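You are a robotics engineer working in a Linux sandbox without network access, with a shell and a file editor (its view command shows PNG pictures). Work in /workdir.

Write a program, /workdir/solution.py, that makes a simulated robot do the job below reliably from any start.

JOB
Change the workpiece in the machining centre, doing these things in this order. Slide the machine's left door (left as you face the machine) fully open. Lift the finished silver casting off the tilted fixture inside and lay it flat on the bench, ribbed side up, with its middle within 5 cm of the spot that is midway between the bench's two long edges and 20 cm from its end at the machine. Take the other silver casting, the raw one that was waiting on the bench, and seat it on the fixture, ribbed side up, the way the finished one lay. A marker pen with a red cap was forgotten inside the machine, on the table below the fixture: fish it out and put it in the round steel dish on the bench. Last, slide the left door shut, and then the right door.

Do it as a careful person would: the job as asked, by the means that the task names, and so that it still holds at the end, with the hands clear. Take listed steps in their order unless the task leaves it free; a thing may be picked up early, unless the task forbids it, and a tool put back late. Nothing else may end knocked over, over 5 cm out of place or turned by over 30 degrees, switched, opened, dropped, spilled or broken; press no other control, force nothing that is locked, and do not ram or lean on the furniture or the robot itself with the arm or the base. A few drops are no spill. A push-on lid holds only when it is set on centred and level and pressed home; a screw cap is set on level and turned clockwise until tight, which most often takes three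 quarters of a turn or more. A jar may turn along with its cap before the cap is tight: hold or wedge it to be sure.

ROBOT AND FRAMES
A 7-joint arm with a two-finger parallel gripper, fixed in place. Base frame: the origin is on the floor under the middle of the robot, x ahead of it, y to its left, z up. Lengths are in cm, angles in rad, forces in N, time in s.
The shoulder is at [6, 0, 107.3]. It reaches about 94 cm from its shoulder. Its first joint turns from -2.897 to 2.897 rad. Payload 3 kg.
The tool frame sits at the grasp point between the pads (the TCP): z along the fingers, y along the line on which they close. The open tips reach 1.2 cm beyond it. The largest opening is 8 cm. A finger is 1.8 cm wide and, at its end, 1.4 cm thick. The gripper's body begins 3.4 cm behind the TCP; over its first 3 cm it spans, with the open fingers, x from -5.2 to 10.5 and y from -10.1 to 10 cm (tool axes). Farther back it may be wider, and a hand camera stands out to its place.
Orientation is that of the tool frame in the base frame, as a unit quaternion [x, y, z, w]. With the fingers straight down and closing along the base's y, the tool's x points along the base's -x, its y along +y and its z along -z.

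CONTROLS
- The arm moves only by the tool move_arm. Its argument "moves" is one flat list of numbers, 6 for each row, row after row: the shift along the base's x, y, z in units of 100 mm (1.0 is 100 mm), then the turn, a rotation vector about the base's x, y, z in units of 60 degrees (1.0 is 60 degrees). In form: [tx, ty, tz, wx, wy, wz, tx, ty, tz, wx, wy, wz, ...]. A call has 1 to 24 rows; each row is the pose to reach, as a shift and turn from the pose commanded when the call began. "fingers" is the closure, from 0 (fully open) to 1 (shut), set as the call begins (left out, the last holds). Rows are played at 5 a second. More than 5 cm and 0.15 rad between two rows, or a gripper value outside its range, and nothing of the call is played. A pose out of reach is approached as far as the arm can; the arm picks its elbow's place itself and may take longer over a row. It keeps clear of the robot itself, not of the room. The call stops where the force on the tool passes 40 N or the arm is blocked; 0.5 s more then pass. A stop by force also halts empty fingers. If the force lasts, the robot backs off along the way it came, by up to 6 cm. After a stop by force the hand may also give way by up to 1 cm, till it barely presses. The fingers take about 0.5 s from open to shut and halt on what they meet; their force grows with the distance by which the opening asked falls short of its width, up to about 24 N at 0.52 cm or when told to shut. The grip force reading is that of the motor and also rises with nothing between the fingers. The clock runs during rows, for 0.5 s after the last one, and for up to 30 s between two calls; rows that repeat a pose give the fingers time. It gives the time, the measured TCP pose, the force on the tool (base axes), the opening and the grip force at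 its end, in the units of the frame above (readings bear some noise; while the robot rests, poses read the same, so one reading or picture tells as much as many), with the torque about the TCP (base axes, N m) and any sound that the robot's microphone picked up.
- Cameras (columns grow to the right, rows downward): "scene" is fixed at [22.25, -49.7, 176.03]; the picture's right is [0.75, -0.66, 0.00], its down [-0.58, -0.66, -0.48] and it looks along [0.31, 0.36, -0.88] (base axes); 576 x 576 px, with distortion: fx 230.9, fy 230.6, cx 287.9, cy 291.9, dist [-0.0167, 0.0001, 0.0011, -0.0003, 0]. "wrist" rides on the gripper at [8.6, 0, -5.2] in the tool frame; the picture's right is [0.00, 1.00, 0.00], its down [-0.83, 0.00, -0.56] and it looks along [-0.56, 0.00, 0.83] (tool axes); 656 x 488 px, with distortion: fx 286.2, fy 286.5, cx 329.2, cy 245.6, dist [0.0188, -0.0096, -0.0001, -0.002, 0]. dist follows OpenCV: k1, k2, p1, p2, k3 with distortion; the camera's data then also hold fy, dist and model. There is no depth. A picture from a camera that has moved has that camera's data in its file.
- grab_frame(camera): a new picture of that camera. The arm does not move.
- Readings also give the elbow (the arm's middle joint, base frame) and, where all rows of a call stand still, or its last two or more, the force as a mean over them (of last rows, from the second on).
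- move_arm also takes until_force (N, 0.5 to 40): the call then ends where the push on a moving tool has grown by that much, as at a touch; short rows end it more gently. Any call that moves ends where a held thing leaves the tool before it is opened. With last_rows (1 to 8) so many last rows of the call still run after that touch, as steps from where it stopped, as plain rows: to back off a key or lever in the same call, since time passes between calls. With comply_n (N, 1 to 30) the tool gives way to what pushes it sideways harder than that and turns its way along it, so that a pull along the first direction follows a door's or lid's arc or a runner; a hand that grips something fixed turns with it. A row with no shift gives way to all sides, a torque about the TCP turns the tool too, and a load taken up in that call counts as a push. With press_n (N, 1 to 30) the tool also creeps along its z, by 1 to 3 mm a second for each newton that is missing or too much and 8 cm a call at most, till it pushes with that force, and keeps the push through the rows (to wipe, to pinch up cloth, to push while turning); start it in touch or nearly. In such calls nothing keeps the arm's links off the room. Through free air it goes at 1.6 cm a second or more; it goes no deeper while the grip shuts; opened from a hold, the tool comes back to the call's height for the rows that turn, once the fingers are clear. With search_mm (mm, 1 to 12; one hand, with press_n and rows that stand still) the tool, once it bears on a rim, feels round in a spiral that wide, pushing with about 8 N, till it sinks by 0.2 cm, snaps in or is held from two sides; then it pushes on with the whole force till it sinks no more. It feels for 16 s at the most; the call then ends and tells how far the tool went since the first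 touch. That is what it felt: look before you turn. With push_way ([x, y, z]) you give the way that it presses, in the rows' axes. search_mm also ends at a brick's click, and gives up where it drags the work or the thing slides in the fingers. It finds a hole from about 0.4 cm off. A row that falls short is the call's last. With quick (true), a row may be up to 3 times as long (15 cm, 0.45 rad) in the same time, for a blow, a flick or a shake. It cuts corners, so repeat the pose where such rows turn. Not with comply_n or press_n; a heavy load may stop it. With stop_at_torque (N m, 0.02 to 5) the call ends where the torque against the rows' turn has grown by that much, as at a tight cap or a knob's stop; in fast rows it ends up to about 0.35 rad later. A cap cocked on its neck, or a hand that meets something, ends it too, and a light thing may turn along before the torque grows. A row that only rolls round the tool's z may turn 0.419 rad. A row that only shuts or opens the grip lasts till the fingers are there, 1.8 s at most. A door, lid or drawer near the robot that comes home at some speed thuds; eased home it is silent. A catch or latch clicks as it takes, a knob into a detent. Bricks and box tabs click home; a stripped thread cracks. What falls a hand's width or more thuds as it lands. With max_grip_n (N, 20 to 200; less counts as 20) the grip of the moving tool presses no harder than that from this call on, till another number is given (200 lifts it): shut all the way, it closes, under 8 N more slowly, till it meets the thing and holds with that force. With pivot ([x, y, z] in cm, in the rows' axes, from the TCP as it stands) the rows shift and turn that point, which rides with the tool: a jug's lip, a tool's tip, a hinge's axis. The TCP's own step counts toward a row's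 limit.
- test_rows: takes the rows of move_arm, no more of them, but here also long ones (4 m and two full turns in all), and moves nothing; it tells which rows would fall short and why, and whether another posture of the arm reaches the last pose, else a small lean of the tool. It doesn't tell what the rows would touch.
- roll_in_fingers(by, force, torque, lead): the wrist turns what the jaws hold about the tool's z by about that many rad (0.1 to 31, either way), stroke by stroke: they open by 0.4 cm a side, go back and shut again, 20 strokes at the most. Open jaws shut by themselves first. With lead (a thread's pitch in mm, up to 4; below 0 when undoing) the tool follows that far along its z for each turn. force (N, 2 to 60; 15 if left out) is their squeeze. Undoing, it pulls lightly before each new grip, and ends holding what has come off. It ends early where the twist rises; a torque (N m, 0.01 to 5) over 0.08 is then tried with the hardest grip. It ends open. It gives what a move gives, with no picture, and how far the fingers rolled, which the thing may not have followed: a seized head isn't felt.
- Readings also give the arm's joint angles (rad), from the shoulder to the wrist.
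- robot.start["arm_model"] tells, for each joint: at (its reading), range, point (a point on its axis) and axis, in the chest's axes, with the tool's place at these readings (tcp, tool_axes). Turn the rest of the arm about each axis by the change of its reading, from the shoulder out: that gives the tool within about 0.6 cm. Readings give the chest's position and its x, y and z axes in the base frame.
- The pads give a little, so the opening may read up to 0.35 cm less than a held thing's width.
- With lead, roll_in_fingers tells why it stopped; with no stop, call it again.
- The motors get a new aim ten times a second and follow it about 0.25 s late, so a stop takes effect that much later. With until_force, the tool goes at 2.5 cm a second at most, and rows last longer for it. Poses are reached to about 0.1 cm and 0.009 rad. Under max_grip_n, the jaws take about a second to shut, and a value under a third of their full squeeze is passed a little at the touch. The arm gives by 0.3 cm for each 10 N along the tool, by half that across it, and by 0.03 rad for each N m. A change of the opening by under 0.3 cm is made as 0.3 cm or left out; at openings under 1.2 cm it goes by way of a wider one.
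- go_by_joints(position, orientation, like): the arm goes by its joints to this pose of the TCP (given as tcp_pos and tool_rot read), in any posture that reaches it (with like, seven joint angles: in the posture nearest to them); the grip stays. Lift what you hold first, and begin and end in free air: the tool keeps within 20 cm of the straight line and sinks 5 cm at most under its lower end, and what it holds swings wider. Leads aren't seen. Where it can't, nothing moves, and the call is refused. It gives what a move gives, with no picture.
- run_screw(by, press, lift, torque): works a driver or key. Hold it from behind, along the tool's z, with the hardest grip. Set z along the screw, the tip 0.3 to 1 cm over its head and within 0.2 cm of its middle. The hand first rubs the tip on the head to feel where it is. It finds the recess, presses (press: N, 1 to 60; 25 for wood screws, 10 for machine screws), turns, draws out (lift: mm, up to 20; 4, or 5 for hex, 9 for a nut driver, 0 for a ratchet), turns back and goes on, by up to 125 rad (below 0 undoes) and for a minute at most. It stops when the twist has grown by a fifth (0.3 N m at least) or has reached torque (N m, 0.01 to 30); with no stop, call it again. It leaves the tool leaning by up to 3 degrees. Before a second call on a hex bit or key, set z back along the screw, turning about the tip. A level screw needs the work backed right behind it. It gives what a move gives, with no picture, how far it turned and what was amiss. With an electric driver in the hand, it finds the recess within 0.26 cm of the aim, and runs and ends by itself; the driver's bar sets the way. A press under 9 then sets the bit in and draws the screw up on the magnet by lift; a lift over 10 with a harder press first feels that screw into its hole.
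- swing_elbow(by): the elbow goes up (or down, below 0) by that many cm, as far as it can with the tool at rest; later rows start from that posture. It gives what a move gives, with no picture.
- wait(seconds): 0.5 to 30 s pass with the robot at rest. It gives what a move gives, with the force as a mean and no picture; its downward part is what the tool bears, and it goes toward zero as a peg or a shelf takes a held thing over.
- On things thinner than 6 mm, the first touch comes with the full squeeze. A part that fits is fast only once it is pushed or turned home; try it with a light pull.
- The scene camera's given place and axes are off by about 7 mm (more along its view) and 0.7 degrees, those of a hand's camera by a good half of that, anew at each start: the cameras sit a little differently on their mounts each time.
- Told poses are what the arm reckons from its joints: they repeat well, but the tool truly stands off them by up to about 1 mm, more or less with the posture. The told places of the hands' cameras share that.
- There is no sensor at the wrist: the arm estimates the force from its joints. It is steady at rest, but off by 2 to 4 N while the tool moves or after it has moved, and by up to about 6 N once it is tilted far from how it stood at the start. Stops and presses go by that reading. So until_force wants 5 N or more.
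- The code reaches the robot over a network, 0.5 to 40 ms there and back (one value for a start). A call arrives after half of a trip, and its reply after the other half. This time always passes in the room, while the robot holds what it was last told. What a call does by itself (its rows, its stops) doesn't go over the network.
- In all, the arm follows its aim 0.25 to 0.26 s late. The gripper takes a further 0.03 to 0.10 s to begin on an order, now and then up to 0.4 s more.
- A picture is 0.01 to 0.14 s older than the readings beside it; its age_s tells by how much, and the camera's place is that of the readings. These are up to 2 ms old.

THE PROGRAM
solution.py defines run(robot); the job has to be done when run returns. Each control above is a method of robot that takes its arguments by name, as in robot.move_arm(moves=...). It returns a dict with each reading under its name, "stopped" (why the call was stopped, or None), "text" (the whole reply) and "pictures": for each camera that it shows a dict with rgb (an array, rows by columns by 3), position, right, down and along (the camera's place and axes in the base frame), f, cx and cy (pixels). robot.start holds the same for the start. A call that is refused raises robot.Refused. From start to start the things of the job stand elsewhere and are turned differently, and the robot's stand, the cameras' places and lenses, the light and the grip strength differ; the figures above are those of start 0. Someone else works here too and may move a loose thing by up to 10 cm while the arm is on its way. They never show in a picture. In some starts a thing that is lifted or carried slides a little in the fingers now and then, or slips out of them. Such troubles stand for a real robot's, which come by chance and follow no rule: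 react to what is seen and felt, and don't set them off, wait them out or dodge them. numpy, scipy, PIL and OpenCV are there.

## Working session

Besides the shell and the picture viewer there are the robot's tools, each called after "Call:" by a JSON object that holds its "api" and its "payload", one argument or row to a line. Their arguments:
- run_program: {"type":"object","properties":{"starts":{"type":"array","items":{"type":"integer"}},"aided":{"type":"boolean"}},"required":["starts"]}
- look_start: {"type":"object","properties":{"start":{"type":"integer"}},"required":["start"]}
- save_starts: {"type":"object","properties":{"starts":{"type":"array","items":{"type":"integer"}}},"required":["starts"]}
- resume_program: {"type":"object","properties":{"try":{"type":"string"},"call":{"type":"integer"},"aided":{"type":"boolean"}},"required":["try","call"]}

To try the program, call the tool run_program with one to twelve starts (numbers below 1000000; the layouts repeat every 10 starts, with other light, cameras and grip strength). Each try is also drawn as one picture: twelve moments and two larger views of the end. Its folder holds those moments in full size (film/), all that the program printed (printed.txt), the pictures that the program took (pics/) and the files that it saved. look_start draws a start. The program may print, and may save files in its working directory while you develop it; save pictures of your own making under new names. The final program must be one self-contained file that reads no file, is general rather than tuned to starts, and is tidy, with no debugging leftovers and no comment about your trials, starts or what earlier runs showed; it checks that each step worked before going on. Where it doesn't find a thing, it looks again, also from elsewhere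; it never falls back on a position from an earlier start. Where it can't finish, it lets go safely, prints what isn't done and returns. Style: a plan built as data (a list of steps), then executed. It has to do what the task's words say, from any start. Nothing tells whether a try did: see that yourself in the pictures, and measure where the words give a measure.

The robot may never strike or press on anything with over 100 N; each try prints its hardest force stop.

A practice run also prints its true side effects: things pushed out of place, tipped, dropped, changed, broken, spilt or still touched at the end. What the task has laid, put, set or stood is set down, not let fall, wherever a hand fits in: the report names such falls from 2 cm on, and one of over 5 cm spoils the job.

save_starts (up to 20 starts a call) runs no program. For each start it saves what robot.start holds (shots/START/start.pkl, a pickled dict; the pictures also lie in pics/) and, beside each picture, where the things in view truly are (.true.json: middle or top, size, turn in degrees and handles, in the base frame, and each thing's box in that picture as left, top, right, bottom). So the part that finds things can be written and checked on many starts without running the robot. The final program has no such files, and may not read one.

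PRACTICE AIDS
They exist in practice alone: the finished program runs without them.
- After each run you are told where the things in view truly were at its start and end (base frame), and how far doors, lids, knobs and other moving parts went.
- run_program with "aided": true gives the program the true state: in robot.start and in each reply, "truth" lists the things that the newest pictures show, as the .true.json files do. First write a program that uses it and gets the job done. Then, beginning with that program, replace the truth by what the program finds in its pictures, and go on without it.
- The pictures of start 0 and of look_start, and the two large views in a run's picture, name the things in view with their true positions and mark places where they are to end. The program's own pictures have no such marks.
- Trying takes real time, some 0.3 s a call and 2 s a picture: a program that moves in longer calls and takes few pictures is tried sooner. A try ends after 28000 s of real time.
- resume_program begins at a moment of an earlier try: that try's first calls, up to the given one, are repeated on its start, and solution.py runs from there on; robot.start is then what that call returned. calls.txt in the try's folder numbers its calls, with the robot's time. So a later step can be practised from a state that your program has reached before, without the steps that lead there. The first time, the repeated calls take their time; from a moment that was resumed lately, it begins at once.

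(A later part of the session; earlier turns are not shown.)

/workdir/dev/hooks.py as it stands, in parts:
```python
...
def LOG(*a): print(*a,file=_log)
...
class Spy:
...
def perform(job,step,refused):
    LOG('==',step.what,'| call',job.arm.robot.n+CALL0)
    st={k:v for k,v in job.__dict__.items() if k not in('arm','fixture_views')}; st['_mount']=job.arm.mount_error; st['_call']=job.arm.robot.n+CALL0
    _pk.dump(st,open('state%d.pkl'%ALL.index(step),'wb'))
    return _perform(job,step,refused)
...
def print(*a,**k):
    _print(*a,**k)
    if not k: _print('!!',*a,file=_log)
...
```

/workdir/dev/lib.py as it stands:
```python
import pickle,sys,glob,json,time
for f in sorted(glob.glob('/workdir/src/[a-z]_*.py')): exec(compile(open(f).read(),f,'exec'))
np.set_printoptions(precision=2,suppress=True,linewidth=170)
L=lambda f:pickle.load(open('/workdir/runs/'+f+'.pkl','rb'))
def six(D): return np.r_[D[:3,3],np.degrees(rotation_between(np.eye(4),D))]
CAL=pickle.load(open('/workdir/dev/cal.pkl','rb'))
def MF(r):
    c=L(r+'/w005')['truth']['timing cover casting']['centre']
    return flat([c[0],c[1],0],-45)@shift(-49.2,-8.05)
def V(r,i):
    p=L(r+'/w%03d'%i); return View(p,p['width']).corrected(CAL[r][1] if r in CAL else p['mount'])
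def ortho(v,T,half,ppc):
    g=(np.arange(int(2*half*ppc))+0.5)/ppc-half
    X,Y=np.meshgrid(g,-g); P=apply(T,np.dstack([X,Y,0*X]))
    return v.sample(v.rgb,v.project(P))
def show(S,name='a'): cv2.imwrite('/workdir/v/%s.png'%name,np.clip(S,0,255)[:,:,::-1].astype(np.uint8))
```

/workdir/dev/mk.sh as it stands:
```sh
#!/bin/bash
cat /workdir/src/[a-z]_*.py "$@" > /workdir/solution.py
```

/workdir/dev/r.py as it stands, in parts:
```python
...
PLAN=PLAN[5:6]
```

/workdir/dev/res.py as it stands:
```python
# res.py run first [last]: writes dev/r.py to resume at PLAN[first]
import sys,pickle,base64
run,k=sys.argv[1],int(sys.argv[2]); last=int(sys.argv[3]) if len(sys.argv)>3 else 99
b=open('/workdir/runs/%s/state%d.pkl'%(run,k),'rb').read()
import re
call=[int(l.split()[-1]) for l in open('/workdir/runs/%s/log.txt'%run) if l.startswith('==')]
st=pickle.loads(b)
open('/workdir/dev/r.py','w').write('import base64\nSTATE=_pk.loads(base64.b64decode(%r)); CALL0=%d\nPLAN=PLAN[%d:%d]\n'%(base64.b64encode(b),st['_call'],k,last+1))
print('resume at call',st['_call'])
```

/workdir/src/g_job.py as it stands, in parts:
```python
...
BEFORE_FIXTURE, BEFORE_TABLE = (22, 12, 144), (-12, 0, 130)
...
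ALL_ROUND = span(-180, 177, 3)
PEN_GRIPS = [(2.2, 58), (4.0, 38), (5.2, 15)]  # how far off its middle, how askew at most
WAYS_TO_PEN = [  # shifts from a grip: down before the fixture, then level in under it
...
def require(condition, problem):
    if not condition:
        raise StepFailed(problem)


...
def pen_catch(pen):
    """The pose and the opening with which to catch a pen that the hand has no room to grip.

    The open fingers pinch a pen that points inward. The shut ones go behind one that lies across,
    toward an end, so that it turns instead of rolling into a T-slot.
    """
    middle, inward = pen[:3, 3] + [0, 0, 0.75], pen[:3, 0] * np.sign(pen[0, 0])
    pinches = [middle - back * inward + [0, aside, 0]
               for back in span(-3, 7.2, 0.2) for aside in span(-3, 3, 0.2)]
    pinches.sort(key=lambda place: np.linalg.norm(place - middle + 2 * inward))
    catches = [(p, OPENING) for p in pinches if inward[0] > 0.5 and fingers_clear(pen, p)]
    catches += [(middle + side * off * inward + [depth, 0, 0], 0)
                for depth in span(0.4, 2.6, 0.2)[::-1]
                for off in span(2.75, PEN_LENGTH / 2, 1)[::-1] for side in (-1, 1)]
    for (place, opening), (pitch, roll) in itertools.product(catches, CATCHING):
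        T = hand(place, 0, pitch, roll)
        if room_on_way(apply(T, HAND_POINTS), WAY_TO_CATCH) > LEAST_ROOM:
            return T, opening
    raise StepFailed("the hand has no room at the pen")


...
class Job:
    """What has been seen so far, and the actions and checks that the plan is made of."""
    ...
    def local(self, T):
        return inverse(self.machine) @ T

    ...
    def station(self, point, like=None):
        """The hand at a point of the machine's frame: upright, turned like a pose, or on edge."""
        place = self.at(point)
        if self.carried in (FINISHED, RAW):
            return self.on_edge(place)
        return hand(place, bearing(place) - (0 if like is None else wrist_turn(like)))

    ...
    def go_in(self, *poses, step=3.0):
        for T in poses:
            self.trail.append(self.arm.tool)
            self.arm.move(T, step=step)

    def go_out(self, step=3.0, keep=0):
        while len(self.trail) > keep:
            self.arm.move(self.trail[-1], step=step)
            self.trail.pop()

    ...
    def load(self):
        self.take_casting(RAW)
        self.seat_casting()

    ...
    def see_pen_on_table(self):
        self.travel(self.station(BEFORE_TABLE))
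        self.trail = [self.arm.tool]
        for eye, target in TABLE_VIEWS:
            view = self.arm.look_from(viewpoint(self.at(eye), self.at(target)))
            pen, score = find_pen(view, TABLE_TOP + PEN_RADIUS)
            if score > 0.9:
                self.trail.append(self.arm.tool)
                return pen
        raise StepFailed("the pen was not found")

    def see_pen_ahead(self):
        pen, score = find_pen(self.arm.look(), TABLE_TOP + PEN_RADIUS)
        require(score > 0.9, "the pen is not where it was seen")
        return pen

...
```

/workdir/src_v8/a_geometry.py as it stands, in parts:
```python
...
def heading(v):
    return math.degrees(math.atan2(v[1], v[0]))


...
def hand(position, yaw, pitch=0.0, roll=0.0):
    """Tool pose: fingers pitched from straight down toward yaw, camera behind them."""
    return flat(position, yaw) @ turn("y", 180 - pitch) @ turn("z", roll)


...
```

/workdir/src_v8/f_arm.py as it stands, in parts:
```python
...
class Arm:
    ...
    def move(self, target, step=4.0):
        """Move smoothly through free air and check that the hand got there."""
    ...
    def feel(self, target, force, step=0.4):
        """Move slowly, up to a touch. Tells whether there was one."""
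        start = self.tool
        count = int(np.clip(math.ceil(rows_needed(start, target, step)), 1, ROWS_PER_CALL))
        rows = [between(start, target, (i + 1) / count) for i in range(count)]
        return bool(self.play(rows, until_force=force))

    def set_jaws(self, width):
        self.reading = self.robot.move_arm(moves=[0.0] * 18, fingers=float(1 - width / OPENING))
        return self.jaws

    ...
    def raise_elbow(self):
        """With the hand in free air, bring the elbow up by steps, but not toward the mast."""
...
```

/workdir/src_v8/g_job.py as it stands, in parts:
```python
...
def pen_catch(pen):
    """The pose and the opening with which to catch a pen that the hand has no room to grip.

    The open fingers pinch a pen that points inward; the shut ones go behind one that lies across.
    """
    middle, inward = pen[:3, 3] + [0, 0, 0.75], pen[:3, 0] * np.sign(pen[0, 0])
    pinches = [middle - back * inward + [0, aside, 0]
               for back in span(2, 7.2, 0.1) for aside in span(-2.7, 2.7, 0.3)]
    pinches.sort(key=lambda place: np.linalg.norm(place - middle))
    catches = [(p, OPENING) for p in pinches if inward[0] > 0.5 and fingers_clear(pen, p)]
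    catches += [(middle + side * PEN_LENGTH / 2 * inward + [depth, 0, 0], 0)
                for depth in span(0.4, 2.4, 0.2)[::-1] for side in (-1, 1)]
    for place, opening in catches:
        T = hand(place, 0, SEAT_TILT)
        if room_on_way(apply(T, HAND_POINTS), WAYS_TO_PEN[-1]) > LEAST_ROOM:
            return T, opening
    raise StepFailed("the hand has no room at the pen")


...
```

```bash
cd /workdir/dev; sed -n 8,44p ../runs/063_start311/log.txt | grep -v wait | cut -c1-180
```

```text
  #6 move_ t=339.6 [52.73, -23.27, 118.62] F [-0.7, -0.2, -1.6] w 7.99 0.1 q [-0.4 -0.2 -0.1  2.1 -0.1  1.1  0.4] el [-29. -17. 140.]  
  #7 move_ t=343.3 [29.62, -0.35, 130.02] F [-0.6, 0.0, -2.0] w 7.99 0.1 q [-0.1 -0.9  0.   2.2  0.   1.8 -0.1] el [-45. -29. 133.]  
  #8 move_ t=347.3 [29.63, -0.38, 130.02] F [0.4, -0.5, -1.2] w 7.99 0.0 q [ 0.4 -1.  -0.2  2.2 -0.2  1.9 -1.2] el [-35. -37. 132.]  
  #9 move_ t=351.2 [29.63, -0.39, 130.04] F [0.5, -0.3, -1.3] w 7.99 0.2 q [ 1.  -1.1 -0.4  2.2 -0.4  2.  -2.4] el [-22. -40. 129.]  
  #10 move_ t=355.5 [45.23, -31.12, 105.64] F [-1.0, 0.0, -0.5] w 7.99 0.2 q [ 0.7 -1.3 -1.3  2.7 -2.   1.1 -1.9] el [-24. -47. 117.]  
  #11 go_by t=357.4 [45.25, -31.12, 105.65] F [-1.4, -1.0, -1.2] w 7.99 0.0 q [ 0.4 -0.7 -1.2  2.6 -1.9  0.5 -1.7] el [-28. -35. 134.]  
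  #12 go_by t=358.9 [45.25, -31.11, 105.66] F [-0.6, -0.5, -1.2] w 7.99 0.1 q [-0.1 -0.3 -0.7  2.5 -1.9  0.1 -1.4] el [-28. -23. 139.]  
  #13 go_by t=360.1 [45.22, -31.12, 105.68] F [-0.5, -1.9, -1.1] w 7.99 0.0 q [-0.3 -0.3 -0.5  2.5 -1.9  0.1 -1.4] el [-28. -20. 140.]  
  #14 go_by t=360.8 [45.22, -31.11, 105.68] F [-0.5, -1.8, -1.0] w 7.99 0.0 q [-0.3 -0.3 -0.5  2.5 -1.9  0.1 -1.4] el [-28. -20. 140.]  
  #15 go_by t=361.6 [45.22, -31.12, 105.68] F [-0.5, -1.8, -1.1] w 7.99 0.0 q [-0.3 -0.3 -0.5  2.5 -1.9  0.1 -1.4] el [-28. -20. 140.]  
  #16 move_ t=362.7 [45.22, -31.12, 105.68] F [-0.5, -1.8, -1.1] w 7.99 0.1 q [-0.3 -0.3 -0.5  2.5 -1.9  0.1 -1.4] el [-28. -20. 140.]  
    lower [ 38.78 -10.76  93.65] yaw 0 pitch 50 run -18 room 0.3
  #17 move_ t=366.0 [49.52, -35.36, 96.2] F [-1.3, 0.5, 0.2] w 7.99 0.0 q [-0.3  0.2 -0.4  2.2 -2.9  0.1 -0.2] el [-16. -14. 137.]  
  #18 move_ t=369.1 [56.78, -42.49, 96.3] F [-0.4, 0.5, -1.5] w 7.99 0.0 q [-0.6  0.4 -0.1  1.8 -2.6 -0.  -0.4] el [ -9. -15. 133.]  
  #19 move_ t=371.5 [58.06, -43.85, 93.75] F [-2.0, -0.4, 2.1] w 7.99 0.5 q [-0.7  0.5 -0.   1.8 -2.5  0.  -0.6] el [ -7. -16. 131.]  
  #20 move_ t=372.8 [58.05, -43.85, 93.62] F [-1.4, 0.4, -0.5] w 6.07 0.2 q [-0.8  0.5 -0.   1.8 -2.5  0.  -0.6] el [ -7. -16. 131.]  
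  #21 move_ t=373.9 [58.05, -43.85, 93.63] F [-1.4, 0.4, -0.5] w 5.68 0.0 q [-0.8  0.5 -0.   1.8 -2.5  0.  -0.6] el [ -7. -16. 131.]  
  #22 move_ t=375.1 [58.05, -43.85, 93.62] F [-1.4, 0.3, -0.6] w 5.28 0.1 q [-0.8  0.5 -0.   1.8 -2.5  0.  -0.6] el [ -7. -16. 131.]  
  #23 move_ t=376.2 [58.05, -43.84, 93.62] F [-1.1, -0.2, -0.4] w 4.88 0.1 q [-0.8  0.5 -0.   1.8 -2.5  0.  -0.6] el [ -7. -16. 131.]  
  #24 move_ t=377.3 [58.05, -43.85, 93.62] F [-1.1, -0.2, -0.4] w 4.49 0.1 q [-0.8  0.5 -0.   1.8 -2.5  0.  -0.6] el [ -7. -16. 131.]  
  #25 move_ t=378.5 [58.05, -43.85, 93.62] F [-1.2, -0.2, -0.4] w 4.09 0.0 q [-0.8  0.5 -0.   1.8 -2.5  0.  -0.6] el [ -7. -16. 131.]  
  #26 move_ t=379.6 [58.05, -43.84, 93.62] F [-1.1, -0.2, -0.7] w 3.7 0.1 q [-0.8  0.5 -0.   1.8 -2.5  0.  -0.6] el [ -7. -16. 131.]  
  #27 move_ t=380.7 [58.05, -43.84, 93.62] F [-1.1, -0.2, -0.7] w 3.27 0.1 q [-0.8  0.5 -0.   1.8 -2.5  0.  -0.6] el [ -7. -16. 131.]  
  #28 move_ t=381.9 [58.05, -43.85, 93.62] F [-1.0, -0.1, -0.5] w 2.87 0.1 q [-0.8  0.5 -0.   1.8 -2.5  0.  -0.6] el [ -7. -16. 131.]  
  #29 move_ t=383.0 [58.05, -43.85, 93.64] F [-0.9, -0.3, -0.2] w 2.51 0.7 q [-0.8  0.5 -0.   1.8 -2.5  0.  -0.6] el [ -7. -16. 131.]  
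  #30 move_ t=384.3 [58.02, -43.83, 93.72] F [-1.7, -0.6, 0.4] w 2.24 30.4 q [-0.8  0.5 -0.   1.8 -2.5  0.  -0.6] el [ -7. -16. 131.]  
  #31 move_ t=387.8 [56.43, -39.82, 93.73] F [-0.5, -2.7, 1.4] w 2.24 30.7 q [-0.7  0.4  0.   2.  -2.6  0.1 -0.6] el [-10. -16. 134.]  
  #32 move_ t=389.2 [56.5, -39.75, 93.62] F [-1.1, 0.2, -2.3] w 4.03 0.1 q [-0.7  0.4  0.   2.  -2.6  0.1 -0.6] el [ -9. -15. 133.]  
  #33 move_ t=391.1 [56.42, -39.78, 96.79] F [-1.2, -0.2, -1.7] w 4.03 0.1 q [-0.7  0.3 -0.1  2.  -2.4  0.  -0.6] el [-11. -15. 135.]  
  #34 move_ t=395.2 [45.21, -31.09, 105.62] F [-1.3, -0.7, -1.1] w 4.03 0.0 q [-0.8 -0.2 -0.1  2.5 -2.  -0.  -1.2] el [-28. -17. 140.]  
  #35 move_ t=399.6 [29.56, -0.4, 130.07] F [-0.8, -1.7, -1.6] w 4.03 0.0 q [ 0.2 -0.9 -0.1  2.2 -0.1  1.8 -2.9] el [-41. -33. 133.]  
  #36 move_ t=403.6 [29.58, -0.37, 130.06] F [0.5, -0.6, -1.9] w 4.03 0.1 q [-0.1 -0.9  0.1  2.2  0.   1.8 -1.6] el [-46. -28. 133.]  
  #37 move_ t=407.5 [29.66, -0.4, 130.05] F [0.3, -0.7, -0.8] w 4.03 0.1 q [-0.1 -0.9  0.1  2.2  0.1  1.8 -0.1] el [-46. -28. 133.]  
  #38 move_ t=409.0 [29.66, -0.41, 129.94] F [1.5, -0.4, -0.6] w 4.03 0.2 q [-0.1 -0.9  0.1  2.2  0.1  1.8 -0.1] el [-46. -28. 133.]  
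  #39 move_ t=412.2 [52.63, -23.28, 118.71] F [0.0, -1.6, -2.3] w 4.03 0.1 q [-0.4 -0.2 -0.   2.1 -0.1  1.1  0.4] el [-29. -16. 140.]  
  #41 picture
```

```bash
cd /workdir/dev; cat > e26.py <<'E'
TRIES=3
XEND=35.2
def run(robot):
    spy=Spy(robot); job=Job(spy); arm=job.arm
    pen=job.local(job.see_pen_on_table()); LOG('pen',pen[:3,3],heading(pen[:3,0]))
    inward=pen[:3,0]*np.sign(pen[0,0]); near=pen[:3,3]-6.75*inward+[0,0,0.75]
    H=lambda p,*a:job.machine@hand(p,0,*a)
    arm.set_jaws(0)
    p=near-3*inward
    arm.move(H(p+[0,0,6],30)); arm.move(H(p,30),step=1)
    arm.feel(H(p+5.5*inward,30),10,step=0.3); arm.feel(H(p+4*inward,30),10,step=0.3)
    arm.move(H(p+[0,0,8],30)); job.go_out()
    pen=job.local(job.see_pen_on_table()); LOG('pen',pen[:3,3],heading(pen[:3,0]))
    inward=pen[:3,0]*np.sign(pen[0,0]); near=pen[:3,3]-6.0*inward+[0,0,0.75]
    job.go_out()
    p=near+[-4,-0.5,0]; p[1]=max(p[1],-10.5)
    job.go_in(job.station(BEFORE_TABLE,like=H(p+[-6,0,12],50,180)),H(p+[-6,0,12],50,180)); arm.raise_elbow()
    job.go_in(H(p,50,180),step=1.5)
    arm.feel(H([XEND,p[1],p[2]],50,180),10,step=0.4)
    arm.move(H(p,50,180),step=1.5); job.go_out()
    pen=job.local(job.see_pen_on_table()); LOG('pen',pen[:3,3],heading(pen[:3,0]))
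    job.go_out(); LOG('CALL',spy.n+CALL0)
    print(perform(job,PLAN[0],(StepFailed,robot.Refused)))
E
./mk.sh hooks.py r.py e26.py
```

```text
(no output)
```

Call:
{"api": "resume_program", "payload": {
  "try": "060_start311",
  "call": 123
}}

```text
start 311: the program ran to its end; ended at 542 s after 133 calls; force stops 0; side effects: none; picture: runs/064_start311/film.png
truly, at the start (base frame, cm): left machine door middle [62.4, 6.1, 145.3], slid to 0.0 (shut 0.0, open 44.8); timing cover casting middle [78.7, -37.8, 125.5], turned -135.0 degrees; robot bench top [36.4, 105.0, 72.0], turned -135.0 degrees; raw timing cover middle [26.0, 75.9, 73.5], turned -49.0 degrees; fixture seat top [79.3, -38.6, 124.3], turned -135.0 degrees; marker pen middle [55.6, -36.8, 92.9], turned -2.0 degrees; chip dish middle [47.4, 34.7, 74.1], turned -135.0 degrees; right machine door middle [-8.3, -64.7, 145.3], slid to 44.8 (shut 0.0, open 44.8)
truly, at the end (base frame, cm): left machine door middle [94.1, 37.7, 145.3], slid to 44.8 (shut 0.0, open 44.8); timing cover casting middle [60.4, 60.5, 73.5], turned -122.0 degrees; robot bench top [36.4, 105.0, 72.0], turned -135.0 degrees; raw timing cover middle [78.8, -37.8, 125.5], turned -135.0 degrees; fixture seat top [79.3, -38.6, 124.3], turned -135.0 degrees; marker pen middle [47.5, 34.7, 76.4], turned -44.0 degrees; chip dish middle [47.4, 34.6, 74.1], turned -135.0 degrees; right machine door middle [-8.3, -64.7, 145.3], slid to 44.8 (shut 0.0, open 44.8); swarf curl middle [46.5, 32.9, 75.0], turned -51.0 degrees; swarf curl middle [49.0, 35.9, 75.0], turned -57.0 degrees; swarf curl middle [45.0, 33.2, 73.9], turned -138.0 degrees; swarf curl middle [46.0, 32.3, 73.9], turned -133.0 degrees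; swarf curl middle [44.1, 34.2, 73.9], turned -128.0 degrees; swarf curl middle [46.9, 31.3, 73.9], turned -128.0 degrees; swarf curl middle [46.9, 35.1, 73.9], turned -128.0 degrees; swarf curl middle [47.9, 34.2, 73.9], turned -138.0 degrees
truly, parts that move: left machine door slides from 0 (shut) to 448 (open) mm: 0 at the start, 0 to 448 on the way, 448 at the end; right machine door slides from 0 (shut) to 448 (open) mm: 448 at the start, 448 to 448 on the way, 448 at the end; front fixture clamp turns from 0 (shut) to 72 (open) degrees: 72 at the start, 72 to 72 on the way, 72 at the end; front piston rod slides from 0 (shut) to 13 (open) mm: 13.3 at the start, 13.3 to 13.3 on the way, 13.3 at the end; tilting fixture turns from 0 (shut) to 35 (open) degrees: 35 at the start, 35 to 35 on the way, 35 at the end; right fixture clamp turns from 0 (shut) to 72 (open) degrees: 72 at the start, 72 to 72 on the way, 72 at the end; right piston rod slides from 0 (shut) to 13 (open) mm: 13.3 at the start, 13.3 to 13.3 on the way, 13.3 at the end; left fixture clamp turns from 0 (shut) to 72 (open) degrees: 72 at the start, 72 to 72 on the way, 72 at the end
True
```

```bash
cd /workdir/dev; grep -E '^pen|CALL|find_pen|lower|!!|row ' ../runs/064_start311/log.txt | cut -c1-180
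```

```text
    > find_pen T[ 55.8  -36.71  92.9 ] yaw -2.0 tilt 0.0 | 1.44
pen [32.18 -7.31 92.9 ] 42.86374143441908
    > find_pen T[ 56.   -45.36  92.9 ] yaw 0.0 tilt 0.0 | 1.60
pen [ 38.42 -13.3   92.9 ] 44.86374143441908
    > find_pen T[ 56.05 -45.38  92.9 ] yaw 0.0 tilt 0.0 | 1.60
pen [ 38.47 -13.28  92.9 ] 44.86374143441908
CALL 162
    > find_pen T[ 56.05 -45.4   92.9 ] yaw 0.0 tilt 0.0 | 1.61
    lower [ 38.91 -10.67  93.65] yaw 0 pitch 50 run -18 room 0.3
    > find_pen T[ 54.63 -39.79  92.9 ] yaw -22.0 tilt 0.0 | 1.59
    > find_pen T[ 54.49 -39.64  92.9 ] yaw -23.0 tilt 0.0 | 1.52
    lower [ 31.29 -11.17  93.65] yaw -15 pitch 35 run -6 room 1.7
    > find_pen T[ 54.2  -40.46  92.9 ] yaw -42.0 tilt 0.0 | 1.54
    > find_pen T[ 54.16 -40.54  92.9 ] yaw -42.0 tilt 0.0 | 1.54
    lower [ 31.52 -11.29  93.65] yaw -15 pitch 35 run -6 room 1.4
    > find_pen T[47.42 35.   76.2 ] yaw -43.0 tilt 0.0 | 1.22
!! True
```

```bash
cd /workdir/dev; python3 res.py 058_start201 5 5; ./mk.sh hooks.py r.py e26.py; grep -c . ../runs/058_start201/calls.txt; grep find_pen ../runs/058_start201/log.txt
```

```text
resume at call 123
199
    > find_pen T[ 55.76 -36.73  92.9 ] yaw -2.0 tilt 0.0 | 1.44
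    > find_pen T[ 55.77 -36.67  92.9 ] yaw -2.0 tilt 0.0 | 1.55
    > find_pen T[46.88 34.46 76.2 ] yaw -50.0 tilt 0.0 | 1.19
```

Call:
{"api": "resume_program", "payload": {
  "try": "058_start201",
  "call": 123
}}

```text
start 201: the program ran to its end; ended at 594 s after 147 calls; force stops 0; side effects: none; picture: runs/065_start201/film.png
truly, at the start (base frame, cm): left machine door middle [62.4, 6.1, 145.3], slid to 0.0 (shut 0.0, open 44.8); timing cover casting middle [78.7, -37.8, 125.5], turned -135.0 degrees; robot bench top [36.4, 105.0, 72.0], turned -135.0 degrees; raw timing cover middle [26.0, 75.9, 73.5], turned -49.0 degrees; fixture seat top [79.3, -38.6, 124.3], turned -135.0 degrees; marker pen middle [55.6, -36.8, 92.9], turned -2.0 degrees; chip dish middle [47.4, 34.7, 74.1], turned -135.0 degrees; right machine door middle [-8.3, -64.7, 145.3], slid to 44.8 (shut 0.0, open 44.8)
truly, at the end (base frame, cm): left machine door middle [94.1, 37.7, 145.3], slid to 44.8 (shut 0.0, open 44.8); timing cover casting middle [60.3, 60.5, 73.5], turned -122.0 degrees; robot bench top [36.4, 105.0, 72.0], turned -135.0 degrees; raw timing cover middle [78.8, -37.8, 125.5], turned -135.0 degrees; fixture seat top [79.3, -38.6, 124.3], turned -135.0 degrees; marker pen middle [47.3, 34.5, 76.3], turned -45.0 degrees; chip dish middle [47.4, 34.6, 74.1], turned -135.0 degrees; right machine door middle [-8.3, -64.7, 145.3], slid to 44.8 (shut 0.0, open 44.8); swarf curl middle [46.5, 32.9, 75.0], turned -50.0 degrees; swarf curl middle [48.9, 35.9, 75.0], turned -57.0 degrees; swarf curl middle [45.0, 33.2, 73.9], turned -137.0 degrees; swarf curl middle [45.9, 32.2, 73.9], turned -132.0 degrees; swarf curl middle [44.0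, 34.1, 73.9], turned -127.0 degrees; swarf curl middle [46.9, 31.3, 73.9], turned -127.0 degrees; swarf curl middle [46.9, 35.1, 73.9], turned -127.0 degrees; swarf curl middle [47.8, 34.2, 73.9], turned -137.0 degrees
truly, parts that move: left machine door slides from 0 (shut) to 448 (open) mm: 0 at the start, 0 to 448 on the way, 448 at the end; right machine door slides from 0 (shut) to 448 (open) mm: 448 at the start, 448 to 448 on the way, 448 at the end; front fixture clamp turns from 0 (shut) to 72 (open) degrees: 72 at the start, 72 to 72 on the way, 72 at the end; front piston rod slides from 0 (shut) to 13 (open) mm: 13.3 at the start, 13.3 to 13.3 on the way, 13.3 at the end; right fixture clamp turns from 0 (shut) to 72 (open) degrees: 72 at the start, 72 to 72 on the way, 72 at the end; tilting fixture turns from 0 (shut) to 35 (open) degrees: 35 at the start, 35 to 35 on the way, 35 at the end; left fixture clamp turns from 0 (shut) to 72 (open) degrees: 72 at the start, 72 to 72 on the way, 72 at the end; right piston rod slides from 0 (shut) to 13 (open) mm: 13.3 at the start, 13.3 to 13.3 on the way, 13.3 at the end
True
```

```bash
cd /workdir/dev; grep -E '^pen|CALL|find_pen|lower|!!|row ' ../runs/065_start201/log.txt | cut -c1-180
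```

```text
    > find_pen T[ 55.77 -36.73  92.9 ] yaw -2.0 tilt 0.0 | 1.43
pen [32.11 -7.35 92.9 ] 42.64843209299544
    > find_pen T[ 60.33 -36.81  92.9 ] yaw -1.0 tilt 0.0 | 1.51
pen [35.4  -4.19 92.9 ] 43.64843209299544
  #28 move_ t=341.9 [55.81, -38.91, 93.7] F [-1.1, -0.9, 1.2] w 0.0 26.3 q [-0.7  0.4 -0.   2.  -2.6  0.1 -0.5] el [-10. -15. 134.] row 19: the force on the tool changed b 
    > find_pen T[ 63.13 -38.24  92.9 ] yaw 22.0 tilt 0.0 | 1.42
pen [38.4  -3.24 92.9 ] 66.64843209299544
CALL 162
    > find_pen T[ 63.25 -38.18  92.9 ] yaw 22.0 tilt 0.0 | 1.43
    lower [38.37 -9.32 93.65] yaw 0 pitch 50 run -18 room 0.6
  #59 move_ t=414.3 [57.55, -39.18, 94.36] F [0.5, -1.0, 3.2] w 0.0 26.4 q [-0.7  0.4 -0.1  1.9 -2.6  0.1 -0.5] el [-10. -14. 133.] row 15: the force on the tool changed b 
    > find_pen T[ 62.33 -35.97  92.9 ] yaw 21.0 tilt 0.0 | 1.35
    lower [36.05 -8.34 93.65] yaw 0 pitch 50 run -18 room 0.7
    > find_pen T[ 60.84 -32.71  92.9 ] yaw 22.0 tilt 0.0 | 1.33
    > find_pen T[ 61.09 -32.81  92.9 ] yaw 22.0 tilt 0.0 | 1.49
    lower [32.26 -2.84 93.65] yaw 25 pitch 35 run -6 room 1.6
    > find_pen T[ 61.15 -34.44  92.9 ] yaw -17.0 tilt 0.0 | 1.58
    > find_pen T[ 61.2  -34.67  92.9 ] yaw -15.0 tilt 0.0 | 1.55
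    lower [32.57 -3.09 93.65] yaw 20 pitch 35 run -9 room 1.8
    > find_pen T[47.45 34.78 76.2 ] yaw -45.0 tilt 0.0 | 1.22
!! True
```

```bash
cd /workdir; python3 - <<'E'
p='/workdir/src/g_job.py'; s=open(p).read()
def rep(a,b):
    global s
    assert s.count(a)==1,(s.count(a),a); s=s.replace(a,b)
rep('''    The open fingers pinch a pen that points inward. The shut ones go behind one that lies across,
    toward an end, so that it turns instead of rolling into a T-slot.
''','''    The open fingers pinch a pen that points inward; the shut ones go behind one that lies across.
''')
open(p,'w').write(s)
E
cd dev; cat > e27.py <<'E'
TRIES=3
def run(robot):
    spy=Spy(robot); job=Job(spy); arm=job.arm
    pen=job.local(job.see_pen_on_table()); LOG('pen',pen[:3,3],heading(pen[:3,0]))
    inward=pen[:3,0]*np.sign(pen[0,0]); near=pen[:3,3]-6.75*inward+[0,0,0.75]
    H=lambda p,*a:job.machine@hand(p,0,*a)
    arm.set_jaws(0)
    p=near-3*inward; end=p+inward*(34.5-p[0])/inward[0]
    arm.move(H(p+[0,0,6],35)); arm.move(H(p,35),step=1)
    arm.feel(H(end,35),10,step=0.5)
    arm.move(H(p,35),step=1);arm.move(H(p+[0,0,8],35)); job.go_out()
    pen=job.local(job.see_pen_on_table()); LOG('pen',pen[:3,3],heading(pen[:3,0]))
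    job.go_out(); LOG('CALL',spy.n+CALL0)
    print(perform(job,PLAN[0],(StepFailed,robot.Refused)))
E
for r in 058_start204 060_start314 060_start318 058_start208 058_start202 060_start312 058_start206; do echo $r $(grep '== put' ../runs/$r/log.txt) $(grep -c find_pen ../runs/$r/log.txt); done; python3 res.py 060_start314 5 5; ./mk.sh hooks.py r.py e27.py
```

```text
058_start204 == put the pen in the dish | call 126 38
060_start314 == put the pen in the dish | call 127 3
060_start318 == put the pen in the dish | call 125 3
058_start208 == put the pen in the dish | call 127 3
058_start202 == put the pen in the dish | call 134 3
060_start312 == put the pen in the dish | call 134 3
058_start206 == put the pen in the dish | call 138 3
resume at call 127
```

Call:
{"api": "resume_program", "payload": {
  "try": "060_start314",
  "call": 127
}}

```text
start 314: the program ran to its end; ended at 468 s after 92 calls; force stops 0; side effects: none; picture: runs/066_start314/film.png
truly, at the start (base frame, cm): left machine door middle [62.4, 13.1, 145.3], slid to 0.0 (shut 0.0, open 44.8); timing cover casting middle [78.7, -30.8, 125.5], turned -135.0 degrees; robot bench top [36.4, 112.1, 72.0], turned -135.0 degrees; raw timing cover middle [19.1, 77.2, 73.5], turned -135.0 degrees; fixture seat top [79.3, -31.5, 124.3], turned -135.0 degrees; marker pen middle [69.9, -16.8, 92.9], turned 178.0 degrees; chip dish middle [47.4, 41.7, 74.1], turned -135.0 degrees; right machine door middle [-8.3, -57.6, 145.3], slid to 44.8 (shut 0.0, open 44.8)
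truly, at the end (base frame, cm): left machine door middle [94.1, 44.8, 145.3], slid to 44.8 (shut 0.0, open 44.8); timing cover casting middle [59.9, 67.5, 73.5], turned -151.0 degrees; robot bench top [36.4, 112.1, 72.0], turned -135.0 degrees; raw timing cover middle [78.7, -30.8, 125.5], turned -135.0 degrees; fixture seat top [79.3, -31.5, 124.3], turned -135.0 degrees; marker pen middle [47.5, 42.0, 76.4], turned 138.0 degrees; chip dish middle [47.4, 41.7, 74.1], turned -135.0 degrees; right machine door middle [-8.3, -57.6, 145.3], slid to 44.8 (shut 0.0, open 44.8); swarf curl middle [46.5, 40.0, 75.0], turned -51.0 degrees; swarf curl middle [45.9, 39.3, 73.9], turned -132.0 degrees; swarf curl middle [45.0, 40.3, 73.9], turned -137.0 degrees; swarf curl middle [46.9, 38.4, 73.9], turned -128.0 degrees; swarf curl middle [44.0, 41.2, 73.9], turned -128.0 degrees; swarf curl middle [48.9, 43.0, 75.0], turned -57.0 degrees; swarf curl middle [47.9, 41.2, 73.9], turned -138.0 degrees; swarf curl middle [46.9, 42.2, 73.9], turned -128.0 degrees
truly, parts that move: left machine door slides from 0 (shut) to 448 (open) mm: 0 at the start, 0 to 448 on the way, 448 at the end; right machine door slides from 0 (shut) to 448 (open) mm: 448 at the start, 448 to 448 on the way, 448 at the end; front fixture clamp turns from 0 (shut) to 72 (open) degrees: 72 at the start, 72 to 72 on the way, 72 at the end; front piston rod slides from 0 (shut) to 13 (open) mm: 13.3 at the start, 13.3 to 13.3 on the way, 13.3 at the end; right fixture clamp turns from 0 (shut) to 72 (open) degrees: 72 at the start, 72 to 72 on the way, 72 at the end; tilting fixture turns from 0 (shut) to 35 (open) degrees: 35 at the start, 35 to 35 on the way, 35 at the end; left fixture clamp turns from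 0 (shut) to 72 (open) degrees: 72 at the start, 72 to 72 on the way, 72 at the end; right piston rod slides from 0 (shut) to 13 (open) mm: 13.3 at the start, 13.3 to 13.3 on the way, 13.3 at the end
True
```

```bash
cd /workdir/dev; grep -E '^pen|CALL|find_pen|lower|!!|row ' -A0 ../runs/066_start314/log.txt | grep -v '^--' | cut -c1-180; grep -A3 -B4 'pitch 50' ../runs/066_start314/log.txt | head -20 | cut -c1-150; python3 res.py 060_start318 5 5; ./mk.sh hooks.py r.py e27.py
```

```text
    > find_pen T[ 69.83 -16.89  92.9 ] yaw 178.0 tilt 0.0 | 1.55
pen [33.03 11.72 92.9 ] -136.9438065880832
    > find_pen T[ 80.51 -17.13  92.9 ] yaw 179.0 tilt 0.0 | 1.00
pen [40.75 19.11 92.9 ] -135.9438065880832
CALL 145
    > find_pen T[ 80.59 -17.16  92.9 ] yaw 179.0 tilt 0.0 | 0.99
    lower [38.82 17.8  93.65] yaw 0 pitch 50 run -18 room 0.4
    > find_pen T[ 78.6  -14.59  92.9 ] yaw 139.0 tilt 0.0 | 1.00
    > find_pen T[ 78.55 -14.65  92.9 ] yaw 137.0 tilt 0.0 | 1.27
    lower [33.62 19.2  93.65] yaw 0 pitch 35 run -9 room 1.2
    > find_pen T[47.5  42.09 76.2 ] yaw 137.0 tilt 0.0 | 1.16
!! True
  #31 go_by t=353.5 [65.49, -3.98, 105.68] F [1.4, -0.5, 1.0] w 7.99 0.0 q [ 0.5  0.  -0.5  2.3 -1.3  0.6 -1.3] el [-18. -16. 139.]  
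  #32 go_by t=354.9 [65.49, -3.98, 105.68] F [1.4, -0.6, 0.9] w 7.99 0.0 q [ 0.5  0.  -0.5  2.3 -1.3  0.6 -1.3] el [-18. -16. 139.]  
  #33 go_by t=356.2 [65.49, -3.98, 105.68] F [1.4, -0.6, 0.9] w 7.99 0.0 q [ 0.5  0.  -0.5  2.3 -1.3  0.6 -1.3] el [-18. -16. 139.]  
  #34 move_ t=357.4 [65.49, -3.98, 105.68] F [1.4, -0.6, 0.9] w 7.99 0.1 q [ 0.5  0.  -0.5  2.3 -1.3  0.6 -1.3] el [-18. -16. 139.]  
    lower [38.82 17.8  93.65] yaw 0 pitch 50 run -18 room 0.4
  #35 move_ t=360.7 [69.77, -8.22, 96.24] F [-0.3, 0.6, 2.2] w 7.99 0.0 q [ 0.4  0.3 -0.5  2.1 -1.5  0.4 -1.1] el [-14.  -8. 135.]  
  #36 move_ t=363.8 [76.88, -15.38, 96.21] F [1.2, -0.5, 0.9] w 7.99 0.1 q [ 0.2  0.5 -0.5  1.8 -1.3  0.3 -1.3] el [ -8.  -5. 131.]  
  #37 move_ t=365.9 [78.23, -16.68, 93.72] F [-1.1, 0.5, -0.1] w 7.99 0.0 q [ 0.2  0.6 -0.5  1.8 -1.3  0.2 -1.3] el [ -7.  -4. 129.]  
resume at call 125
```

Call:
{"api": "resume_program", "payload": {
  "try": "060_start318",
  "call": 125
}}

```text
start 318: the program crashed; ended at 323 s after 25 calls; force stops 0; side effects: none; picture: runs/067_start318/film.png
truly, at the start (base frame, cm): left machine door middle [62.4, 6.0, 145.3], slid to 0.0 (shut 0.0, open 44.8); timing cover casting middle [78.7, -37.9, 125.5], turned -135.0 degrees; robot bench top [36.4, 105.0, 72.0], turned -135.0 degrees; raw timing cover middle [19.1, 70.1, 73.5], turned -135.0 degrees; fixture seat top [79.3, -38.6, 124.3], turned -135.0 degrees; marker pen middle [69.2, -24.8, 92.9], turned 127.0 degrees; chip dish middle [47.4, 34.6, 74.1], turned -135.0 degrees; right machine door middle [-8.3, -64.7, 145.3], slid to 44.8 (shut 0.0, open 44.8)
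truly, at the end (base frame, cm): left machine door middle [94.1, 37.7, 145.3], slid to 44.8 (shut 0.0, open 44.8); robot bench top [36.4, 105.0, 72.0], turned -135.0 degrees; raw timing cover middle [78.7, -37.9, 125.5], turned -135.0 degrees; fixture seat top [79.3, -38.6, 124.3], turned -135.0 degrees; marker pen middle [75.6, -31.8, 92.9], turned 131.0 degrees; right machine door middle [-8.3, -64.7, 145.3], slid to 44.8 (shut 0.0, open 44.8); front fixture clamp middle [61.1, -30.6, 117.7], turned to 72.0 degrees (shut 0.0, open 72.0); front piston rod middle [62.3, -32.7, 111.7], slid to 1.33 (shut 0.0, open 1.3); tilting fixture middle [79.9, -38.5, 116.3], turned to 35.0 degrees (shut 0.0, open 35.0); right fixture clamp middle [74.6, -50.2, 134.1], turned to 72.0 degrees (shut 0.0, open 72.0)
truly, parts that move: left machine door slides from 0 (shut) to 448 (open) mm: 0 at the start, 0 to 448 on the way, 448 at the end; right machine door slides from 0 (shut) to 448 (open) mm: 448 at the start, 448 to 448 on the way, 448 at the end; front fixture clamp turns from 0 (shut) to 72 (open) degrees: 72 at the start, 72 to 72 on the way, 72 at the end; front piston rod slides from 0 (shut) to 13 (open) mm: 13.3 at the start, 13.3 to 13.3 on the way, 13.3 at the end; right fixture clamp turns from 0 (shut) to 72 (open) degrees: 72 at the start, 72 to 72 on the way, 72 at the end; tilting fixture turns from 0 (shut) to 35 (open) degrees: 35 at the start, 35 to 35 on the way, 35 at the end; left fixture clamp turns from 0 (shut) to 72 (open) degrees: 72 at the start, 72 to 72 on the way, 72 at the end; right piston rod slides from 0 (shut) to 13 (open) mm: 13.3 at the start, 13.3 to 13.3 on the way, 13.3 at the end
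Traceback (most recent call last):
  File "solution.py", line 1564, in run
    pen=job.local(job.see_pen_on_table()); LOG('pen',pen[:3,3],heading(pen[:3,0]))
                  ~~~~~~~~~~~~~~~~~~~~^^
  File "solution.py", line 1281, in see_pen_on_table
    raise StepFailed("the pen was not found")
<run_path>.StepFailed: the pen was not found
```

```bash
cd /workdir/dev; grep -E '^pen|CALL|find_pen|lower|!!|row ' -A0 ../runs/067_start318/log.txt | grep -v '^--' | cut -c1-180; grep -A3 -B4 'pitch 50' ../runs/067_start318/log.txt | head -20 | cut -c1-150
```

```text
    > find_pen T[ 69.31 -24.79  92.9 ] yaw 127.0 tilt 0.0 | 1.56
pen [33.33 10.68 92.9 ] 172.04121928132906
    > find_pen T[ 75.6  -31.74  92.9 ] yaw 132.0 tilt 0.0 | 0.79
    > find_pen T[ 75.63 -31.72  92.9 ] yaw 130.0 tilt 0.0 | 0.89
    > find_pen T[ 75.36 -31.6   92.9 ] yaw 130.0 tilt 0.0 | 0.78
    > find_pen T[ 75.4  -31.68  92.9 ] yaw 131.0 tilt 0.0 | 0.78
```

```bash
cd /workdir/dev; ls ../runs/067_start318/*.pkl | tr '\n' ' '; grep find_pen ../runs/060_start310/log.txt | awk '{print $NF}' | tr '\n' ' '; echo; grep find_pen ../runs/058_start204/log.txt | awk '{print $NF}' | tr '\n' ' '; cat > t51.py <<'E'
exec(open('lib.py').read())
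fs=sorted(glob.glob('/workdir/runs/067_start318/w*.pkl'))[-4:]
S=[pickle.load(open(f,'rb'))['rgb'] for f in fs]
show(np.vstack([np.hstack(S[:2]),np.hstack(S[2:])]).astype(float))
E
python3 t51.py
```

```text
../runs/067_start318/w004.pkl ../runs/067_start318/w016.pkl ../runs/067_start318/w019.pkl ../runs/067_start318/w022.pkl ../runs/067_start318/w025.pkl 1.46 1.54 1.55 1.55 0.00 0.48 0.43 0.00 0.00 0.00 0.00 0.00 0.47 0.42 0.00 0.00 0.00 0.00 0.00 0.48 0.44 0.00 0.00 0.00 0.00 0.00 0.48 0.42 0.00 0.00 0.00 0.00 0.00 0.48 0.43 0.00 0.00 0.00 0.00 0.00 0.48 0.43 0.00 0.00 0.00 0.00 0.00 0.48 0.44 0.00 0.00 0.00 0.00 
1.59 1.47 0.90 0.88 0.00 0.00 0.00 0.00 0.89 0.00 0.00 0.00 0.00 0.90 0.00 0.00 0.00 0.00 0.90 0.00 0.00 0.00 0.00 0.91 0.00 0.00 0.00 0.00 0.90 0.00 0.00 0.00 0.00 0.91 0.00 0.00 0.00 0.00 
```

View /workdir/v/a.png

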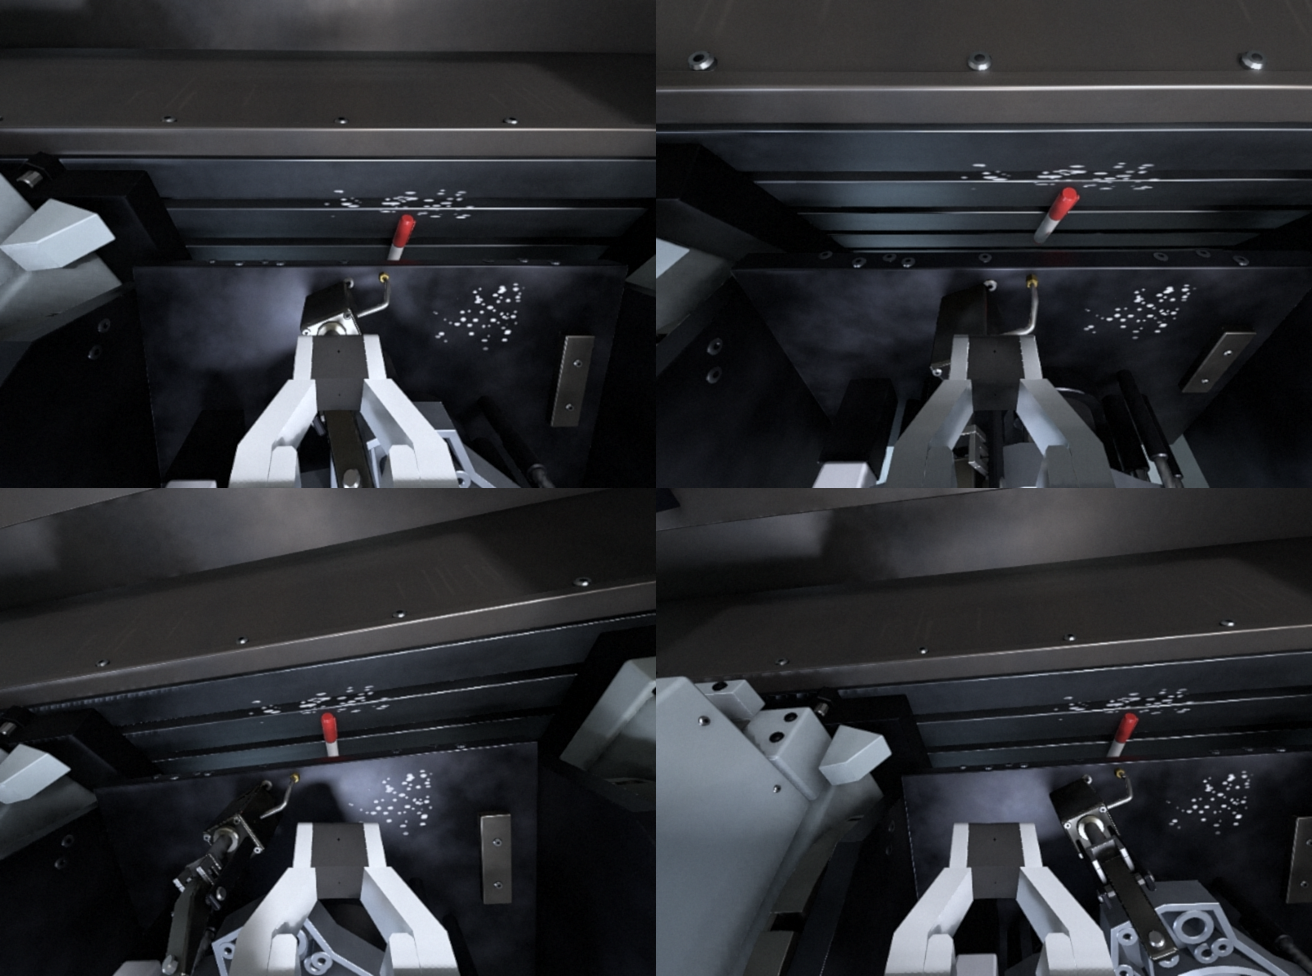

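```bash
cd /workdir; python3 - <<'E'
p='/workdir/src/g_job.py'; s=open(p).read()
def rep(a,b):
    global s
    assert s.count(a)==1,(s.count(a),a); s=s.replace(a,b)
rep('''            if score > 0.9:
                self.trail''','''            if score > PARTLY_HIDDEN:
                self.trail''')
rep('''require(score > 0.9, "the pen is not''','''require(score > PARTLY_HIDDEN, "the pen is not''')
rep('''PEN_GRIPS = [''','''PARTLY_HIDDEN = 0.7  # the least score of a pen whose far end lies under the fixture
PEN_GRIPS = [''')
open(p,'w').write(s)
E
cd dev; ./mk.sh hooks.py r.py e27.py
```

```text
(no output)
```

Call:
{"api": "resume_program", "payload": {
  "try": "060_start318",
  "call": 125
}}

```text
start 318: the program ran to its end; ended at 457 s after 87 calls; force stops 0; side effects: none; picture: runs/068_start318/film.png
truly, at the start (base frame, cm): left machine door middle [62.4, 6.0, 145.3], slid to 0.0 (shut 0.0, open 44.8); timing cover casting middle [78.7, -37.9, 125.5], turned -135.0 degrees; robot bench top [36.4, 105.0, 72.0], turned -135.0 degrees; raw timing cover middle [19.1, 70.1, 73.5], turned -135.0 degrees; fixture seat top [79.3, -38.6, 124.3], turned -135.0 degrees; marker pen middle [69.2, -24.8, 92.9], turned 127.0 degrees; chip dish middle [47.4, 34.6, 74.1], turned -135.0 degrees; right machine door middle [-8.3, -64.7, 145.3], slid to 44.8 (shut 0.0, open 44.8)
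truly, at the end (base frame, cm): left machine door middle [94.1, 37.7, 145.3], slid to 44.8 (shut 0.0, open 44.8); timing cover casting middle [60.4, 60.4, 73.5], turned -122.0 degrees; robot bench top [36.4, 105.0, 72.0], turned -135.0 degrees; raw timing cover middle [78.7, -37.9, 125.5], turned -135.0 degrees; fixture seat top [79.3, -38.6, 124.3], turned -135.0 degrees; marker pen middle [47.3, 34.7, 76.3], turned 134.0 degrees; chip dish middle [47.4, 34.7, 74.1], turned -135.0 degrees; right machine door middle [-8.3, -64.7, 145.3], slid to 44.8 (shut 0.0, open 44.8); swarf curl middle [46.4, 33.0, 75.0], turned -51.0 degrees; swarf curl middle [48.9, 36.0, 75.0], turned -57.0 degrees; swarf curl middle [45.0, 33.2, 73.9], turned -138.0 degrees; swarf curl middle [45.9, 32.3, 73.9], turned -133.0 degrees; swarf curl middle [44.0, 34.2, 73.9], turned -128.0 degrees; swarf curl middle [46.8, 31.4, 73.9], turned -128.0 degrees; swarf curl middle [46.9, 35.1, 73.9], turned -128.0 degrees; swarf curl middle [47.8, 34.2, 73.9], turned -138.0 degrees
truly, parts that move: left machine door slides from 0 (shut) to 448 (open) mm: 0 at the start, 0 to 448 on the way, 448 at the end; right machine door slides from 0 (shut) to 448 (open) mm: 448 at the start, 448 to 448 on the way, 448 at the end; front fixture clamp turns from 0 (shut) to 72 (open) degrees: 72 at the start, 72 to 72 on the way, 72 at the end; front piston rod slides from 0 (shut) to 13 (open) mm: 13.3 at the start, 13.3 to 13.3 on the way, 13.3 at the end; tilting fixture turns from 0 (shut) to 35 (open) degrees: 35 at the start, 35 to 35 on the way, 35 at the end; right fixture clamp turns from 0 (shut) to 72 (open) degrees: 72 at the start, 72 to 72 on the way, 72 at the end; right piston rod slides from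 0 (shut) to 13 (open) mm: 13.3 at the start, 13.3 to 13.3 on the way, 13.3 at the end; left fixture clamp turns from 0 (shut) to 72 (open) degrees: 72 at the start, 72 to 72 on the way, 72 at the end
True
```

```bash
cd /workdir/dev; grep -E '^pen|CALL|find_pen|lower|!!|row ' -A0 ../runs/068_start318/log.txt | grep -v '^--' | cut -c1-180; python3 res.py 060_start312 5 5; ./mk.sh hooks.py r.py e27.py
```

```text
    > find_pen T[ 69.18 -24.77  92.9 ] yaw 127.0 tilt 0.0 | 1.54
pen [33.23 10.6  92.9 ] 172.04121928132906
    > find_pen T[ 75.57 -31.74  92.9 ] yaw 130.0 tilt 0.0 | 0.77
pen [42.67 10.2  92.9 ] 175.04121928132906
CALL 143
    > find_pen T[ 75.46 -31.63  92.9 ] yaw 130.0 tilt 0.0 | 0.78
    lower [38.73 10.32 93.65] yaw 0 pitch 50 run -18 room 0.4
    > find_pen T[ 72.66 -29.01  92.9 ] yaw 131.0 tilt 0.0 | 0.99
    > find_pen T[ 72.64 -28.83  92.9 ] yaw 134.0 tilt 0.0 | 0.99
    lower [33.35 10.54 93.65] yaw 0 pitch 35 run -12 room 1.5
    > find_pen T[47.24 34.8  76.2 ] yaw 134.0 tilt 0.0 | 1.21
!! True
resume at call 134
```

Call:
{"api": "resume_program", "payload": {
  "try": "060_start312",
  "call": 134
}}

```text
start 312: the program ran to its end; ended at 446 s after 58 calls; force stops 0; side effects: right door is still touched; picture: runs/069_start312/film.png
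truly, at the start (base frame, cm): left machine door middle [62.4, 13.1, 145.3], slid to 0.0 (shut 0.0, open 44.8); timing cover casting middle [78.7, -30.8, 125.5], turned -135.0 degrees; raw timing cover middle [24.2, 80.7, 73.5], turned 39.0 degrees; fixture seat top [79.3, -31.5, 124.3], turned -135.0 degrees; marker pen middle [61.9, -24.0, 92.9], turned -86.0 degrees; chip dish middle [47.4, 41.7, 74.1], turned -135.0 degrees; right machine door middle [-8.3, -57.6, 145.3], slid to 44.8 (shut 0.0, open 44.8); front fixture clamp middle [61.2, -23.5, 117.7], turned to 72.0 degrees (shut 0.0, open 72.0)
truly, at the end (base frame, cm): left machine door middle [94.1, 44.8, 145.3], slid to 44.8 (shut 0.0, open 44.8); timing cover casting middle [59.9, 67.7, 73.5], turned -137.0 degrees; robot bench top [36.4, 112.1, 72.0], turned -135.0 degrees; raw timing cover middle [78.7, -30.8, 125.5], turned -135.0 degrees; fixture seat top [79.3, -31.5, 124.3], turned -135.0 degrees; chip dish middle [47.4, 41.7, 74.1], turned -135.0 degrees; right machine door middle [-8.3, -57.6, 145.3], slid to 44.8 (shut 0.0, open 44.8); front fixture clamp middle [61.2, -23.5, 117.7], turned to 72.0 degrees (shut 0.0, open 72.0); front piston rod middle [62.3, -25.6, 111.7], slid to 1.33 (shut 0.0, open 1.3)
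truly, parts that move: left machine door slides from 0 (shut) to 448 (open) mm: 0 at the start, 0 to 448 on the way, 448 at the end; right machine door slides from 0 (shut) to 448 (open) mm: 448 at the start, 448 to 448 on the way, 448 at the end; front fixture clamp turns from 0 (shut) to 72 (open) degrees: 72 at the start, 72 to 72 on the way, 72 at the end; front piston rod slides from 0 (shut) to 13 (open) mm: 13.3 at the start, 13.3 to 13.3 on the way, 13.3 at the end; right fixture clamp turns from 0 (shut) to 72 (open) degrees: 72 at the start, 72 to 72 on the way, 72 at the end; tilting fixture turns from 0 (shut) to 35 (open) degrees: 35 at the start, 35 to 35 on the way, 35 at the end; left fixture clamp turns from 0 (shut) to 72 (open) degrees: 72 at the start, 72 to 72 on the way, 72 at the end; right piston rod slides from 0 (shut) to 13 (open) mm: 13.3 at the start, 13.3 to 13.3 on the way, 13.3 at the end
Trouble with 'put the pen in the dish': stopped in row 7: the arm was blocked; the commanded pose is now the measured one
Trouble with 'put the pen in the dish': stopped in row 8: the arm was blocked (upper arm on something outside); the commanded pose is now the measured one
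Trouble with 'put the pen in the dish': stopped in row 8: the arm was blocked; the commanded pose is now the measured one
False
```

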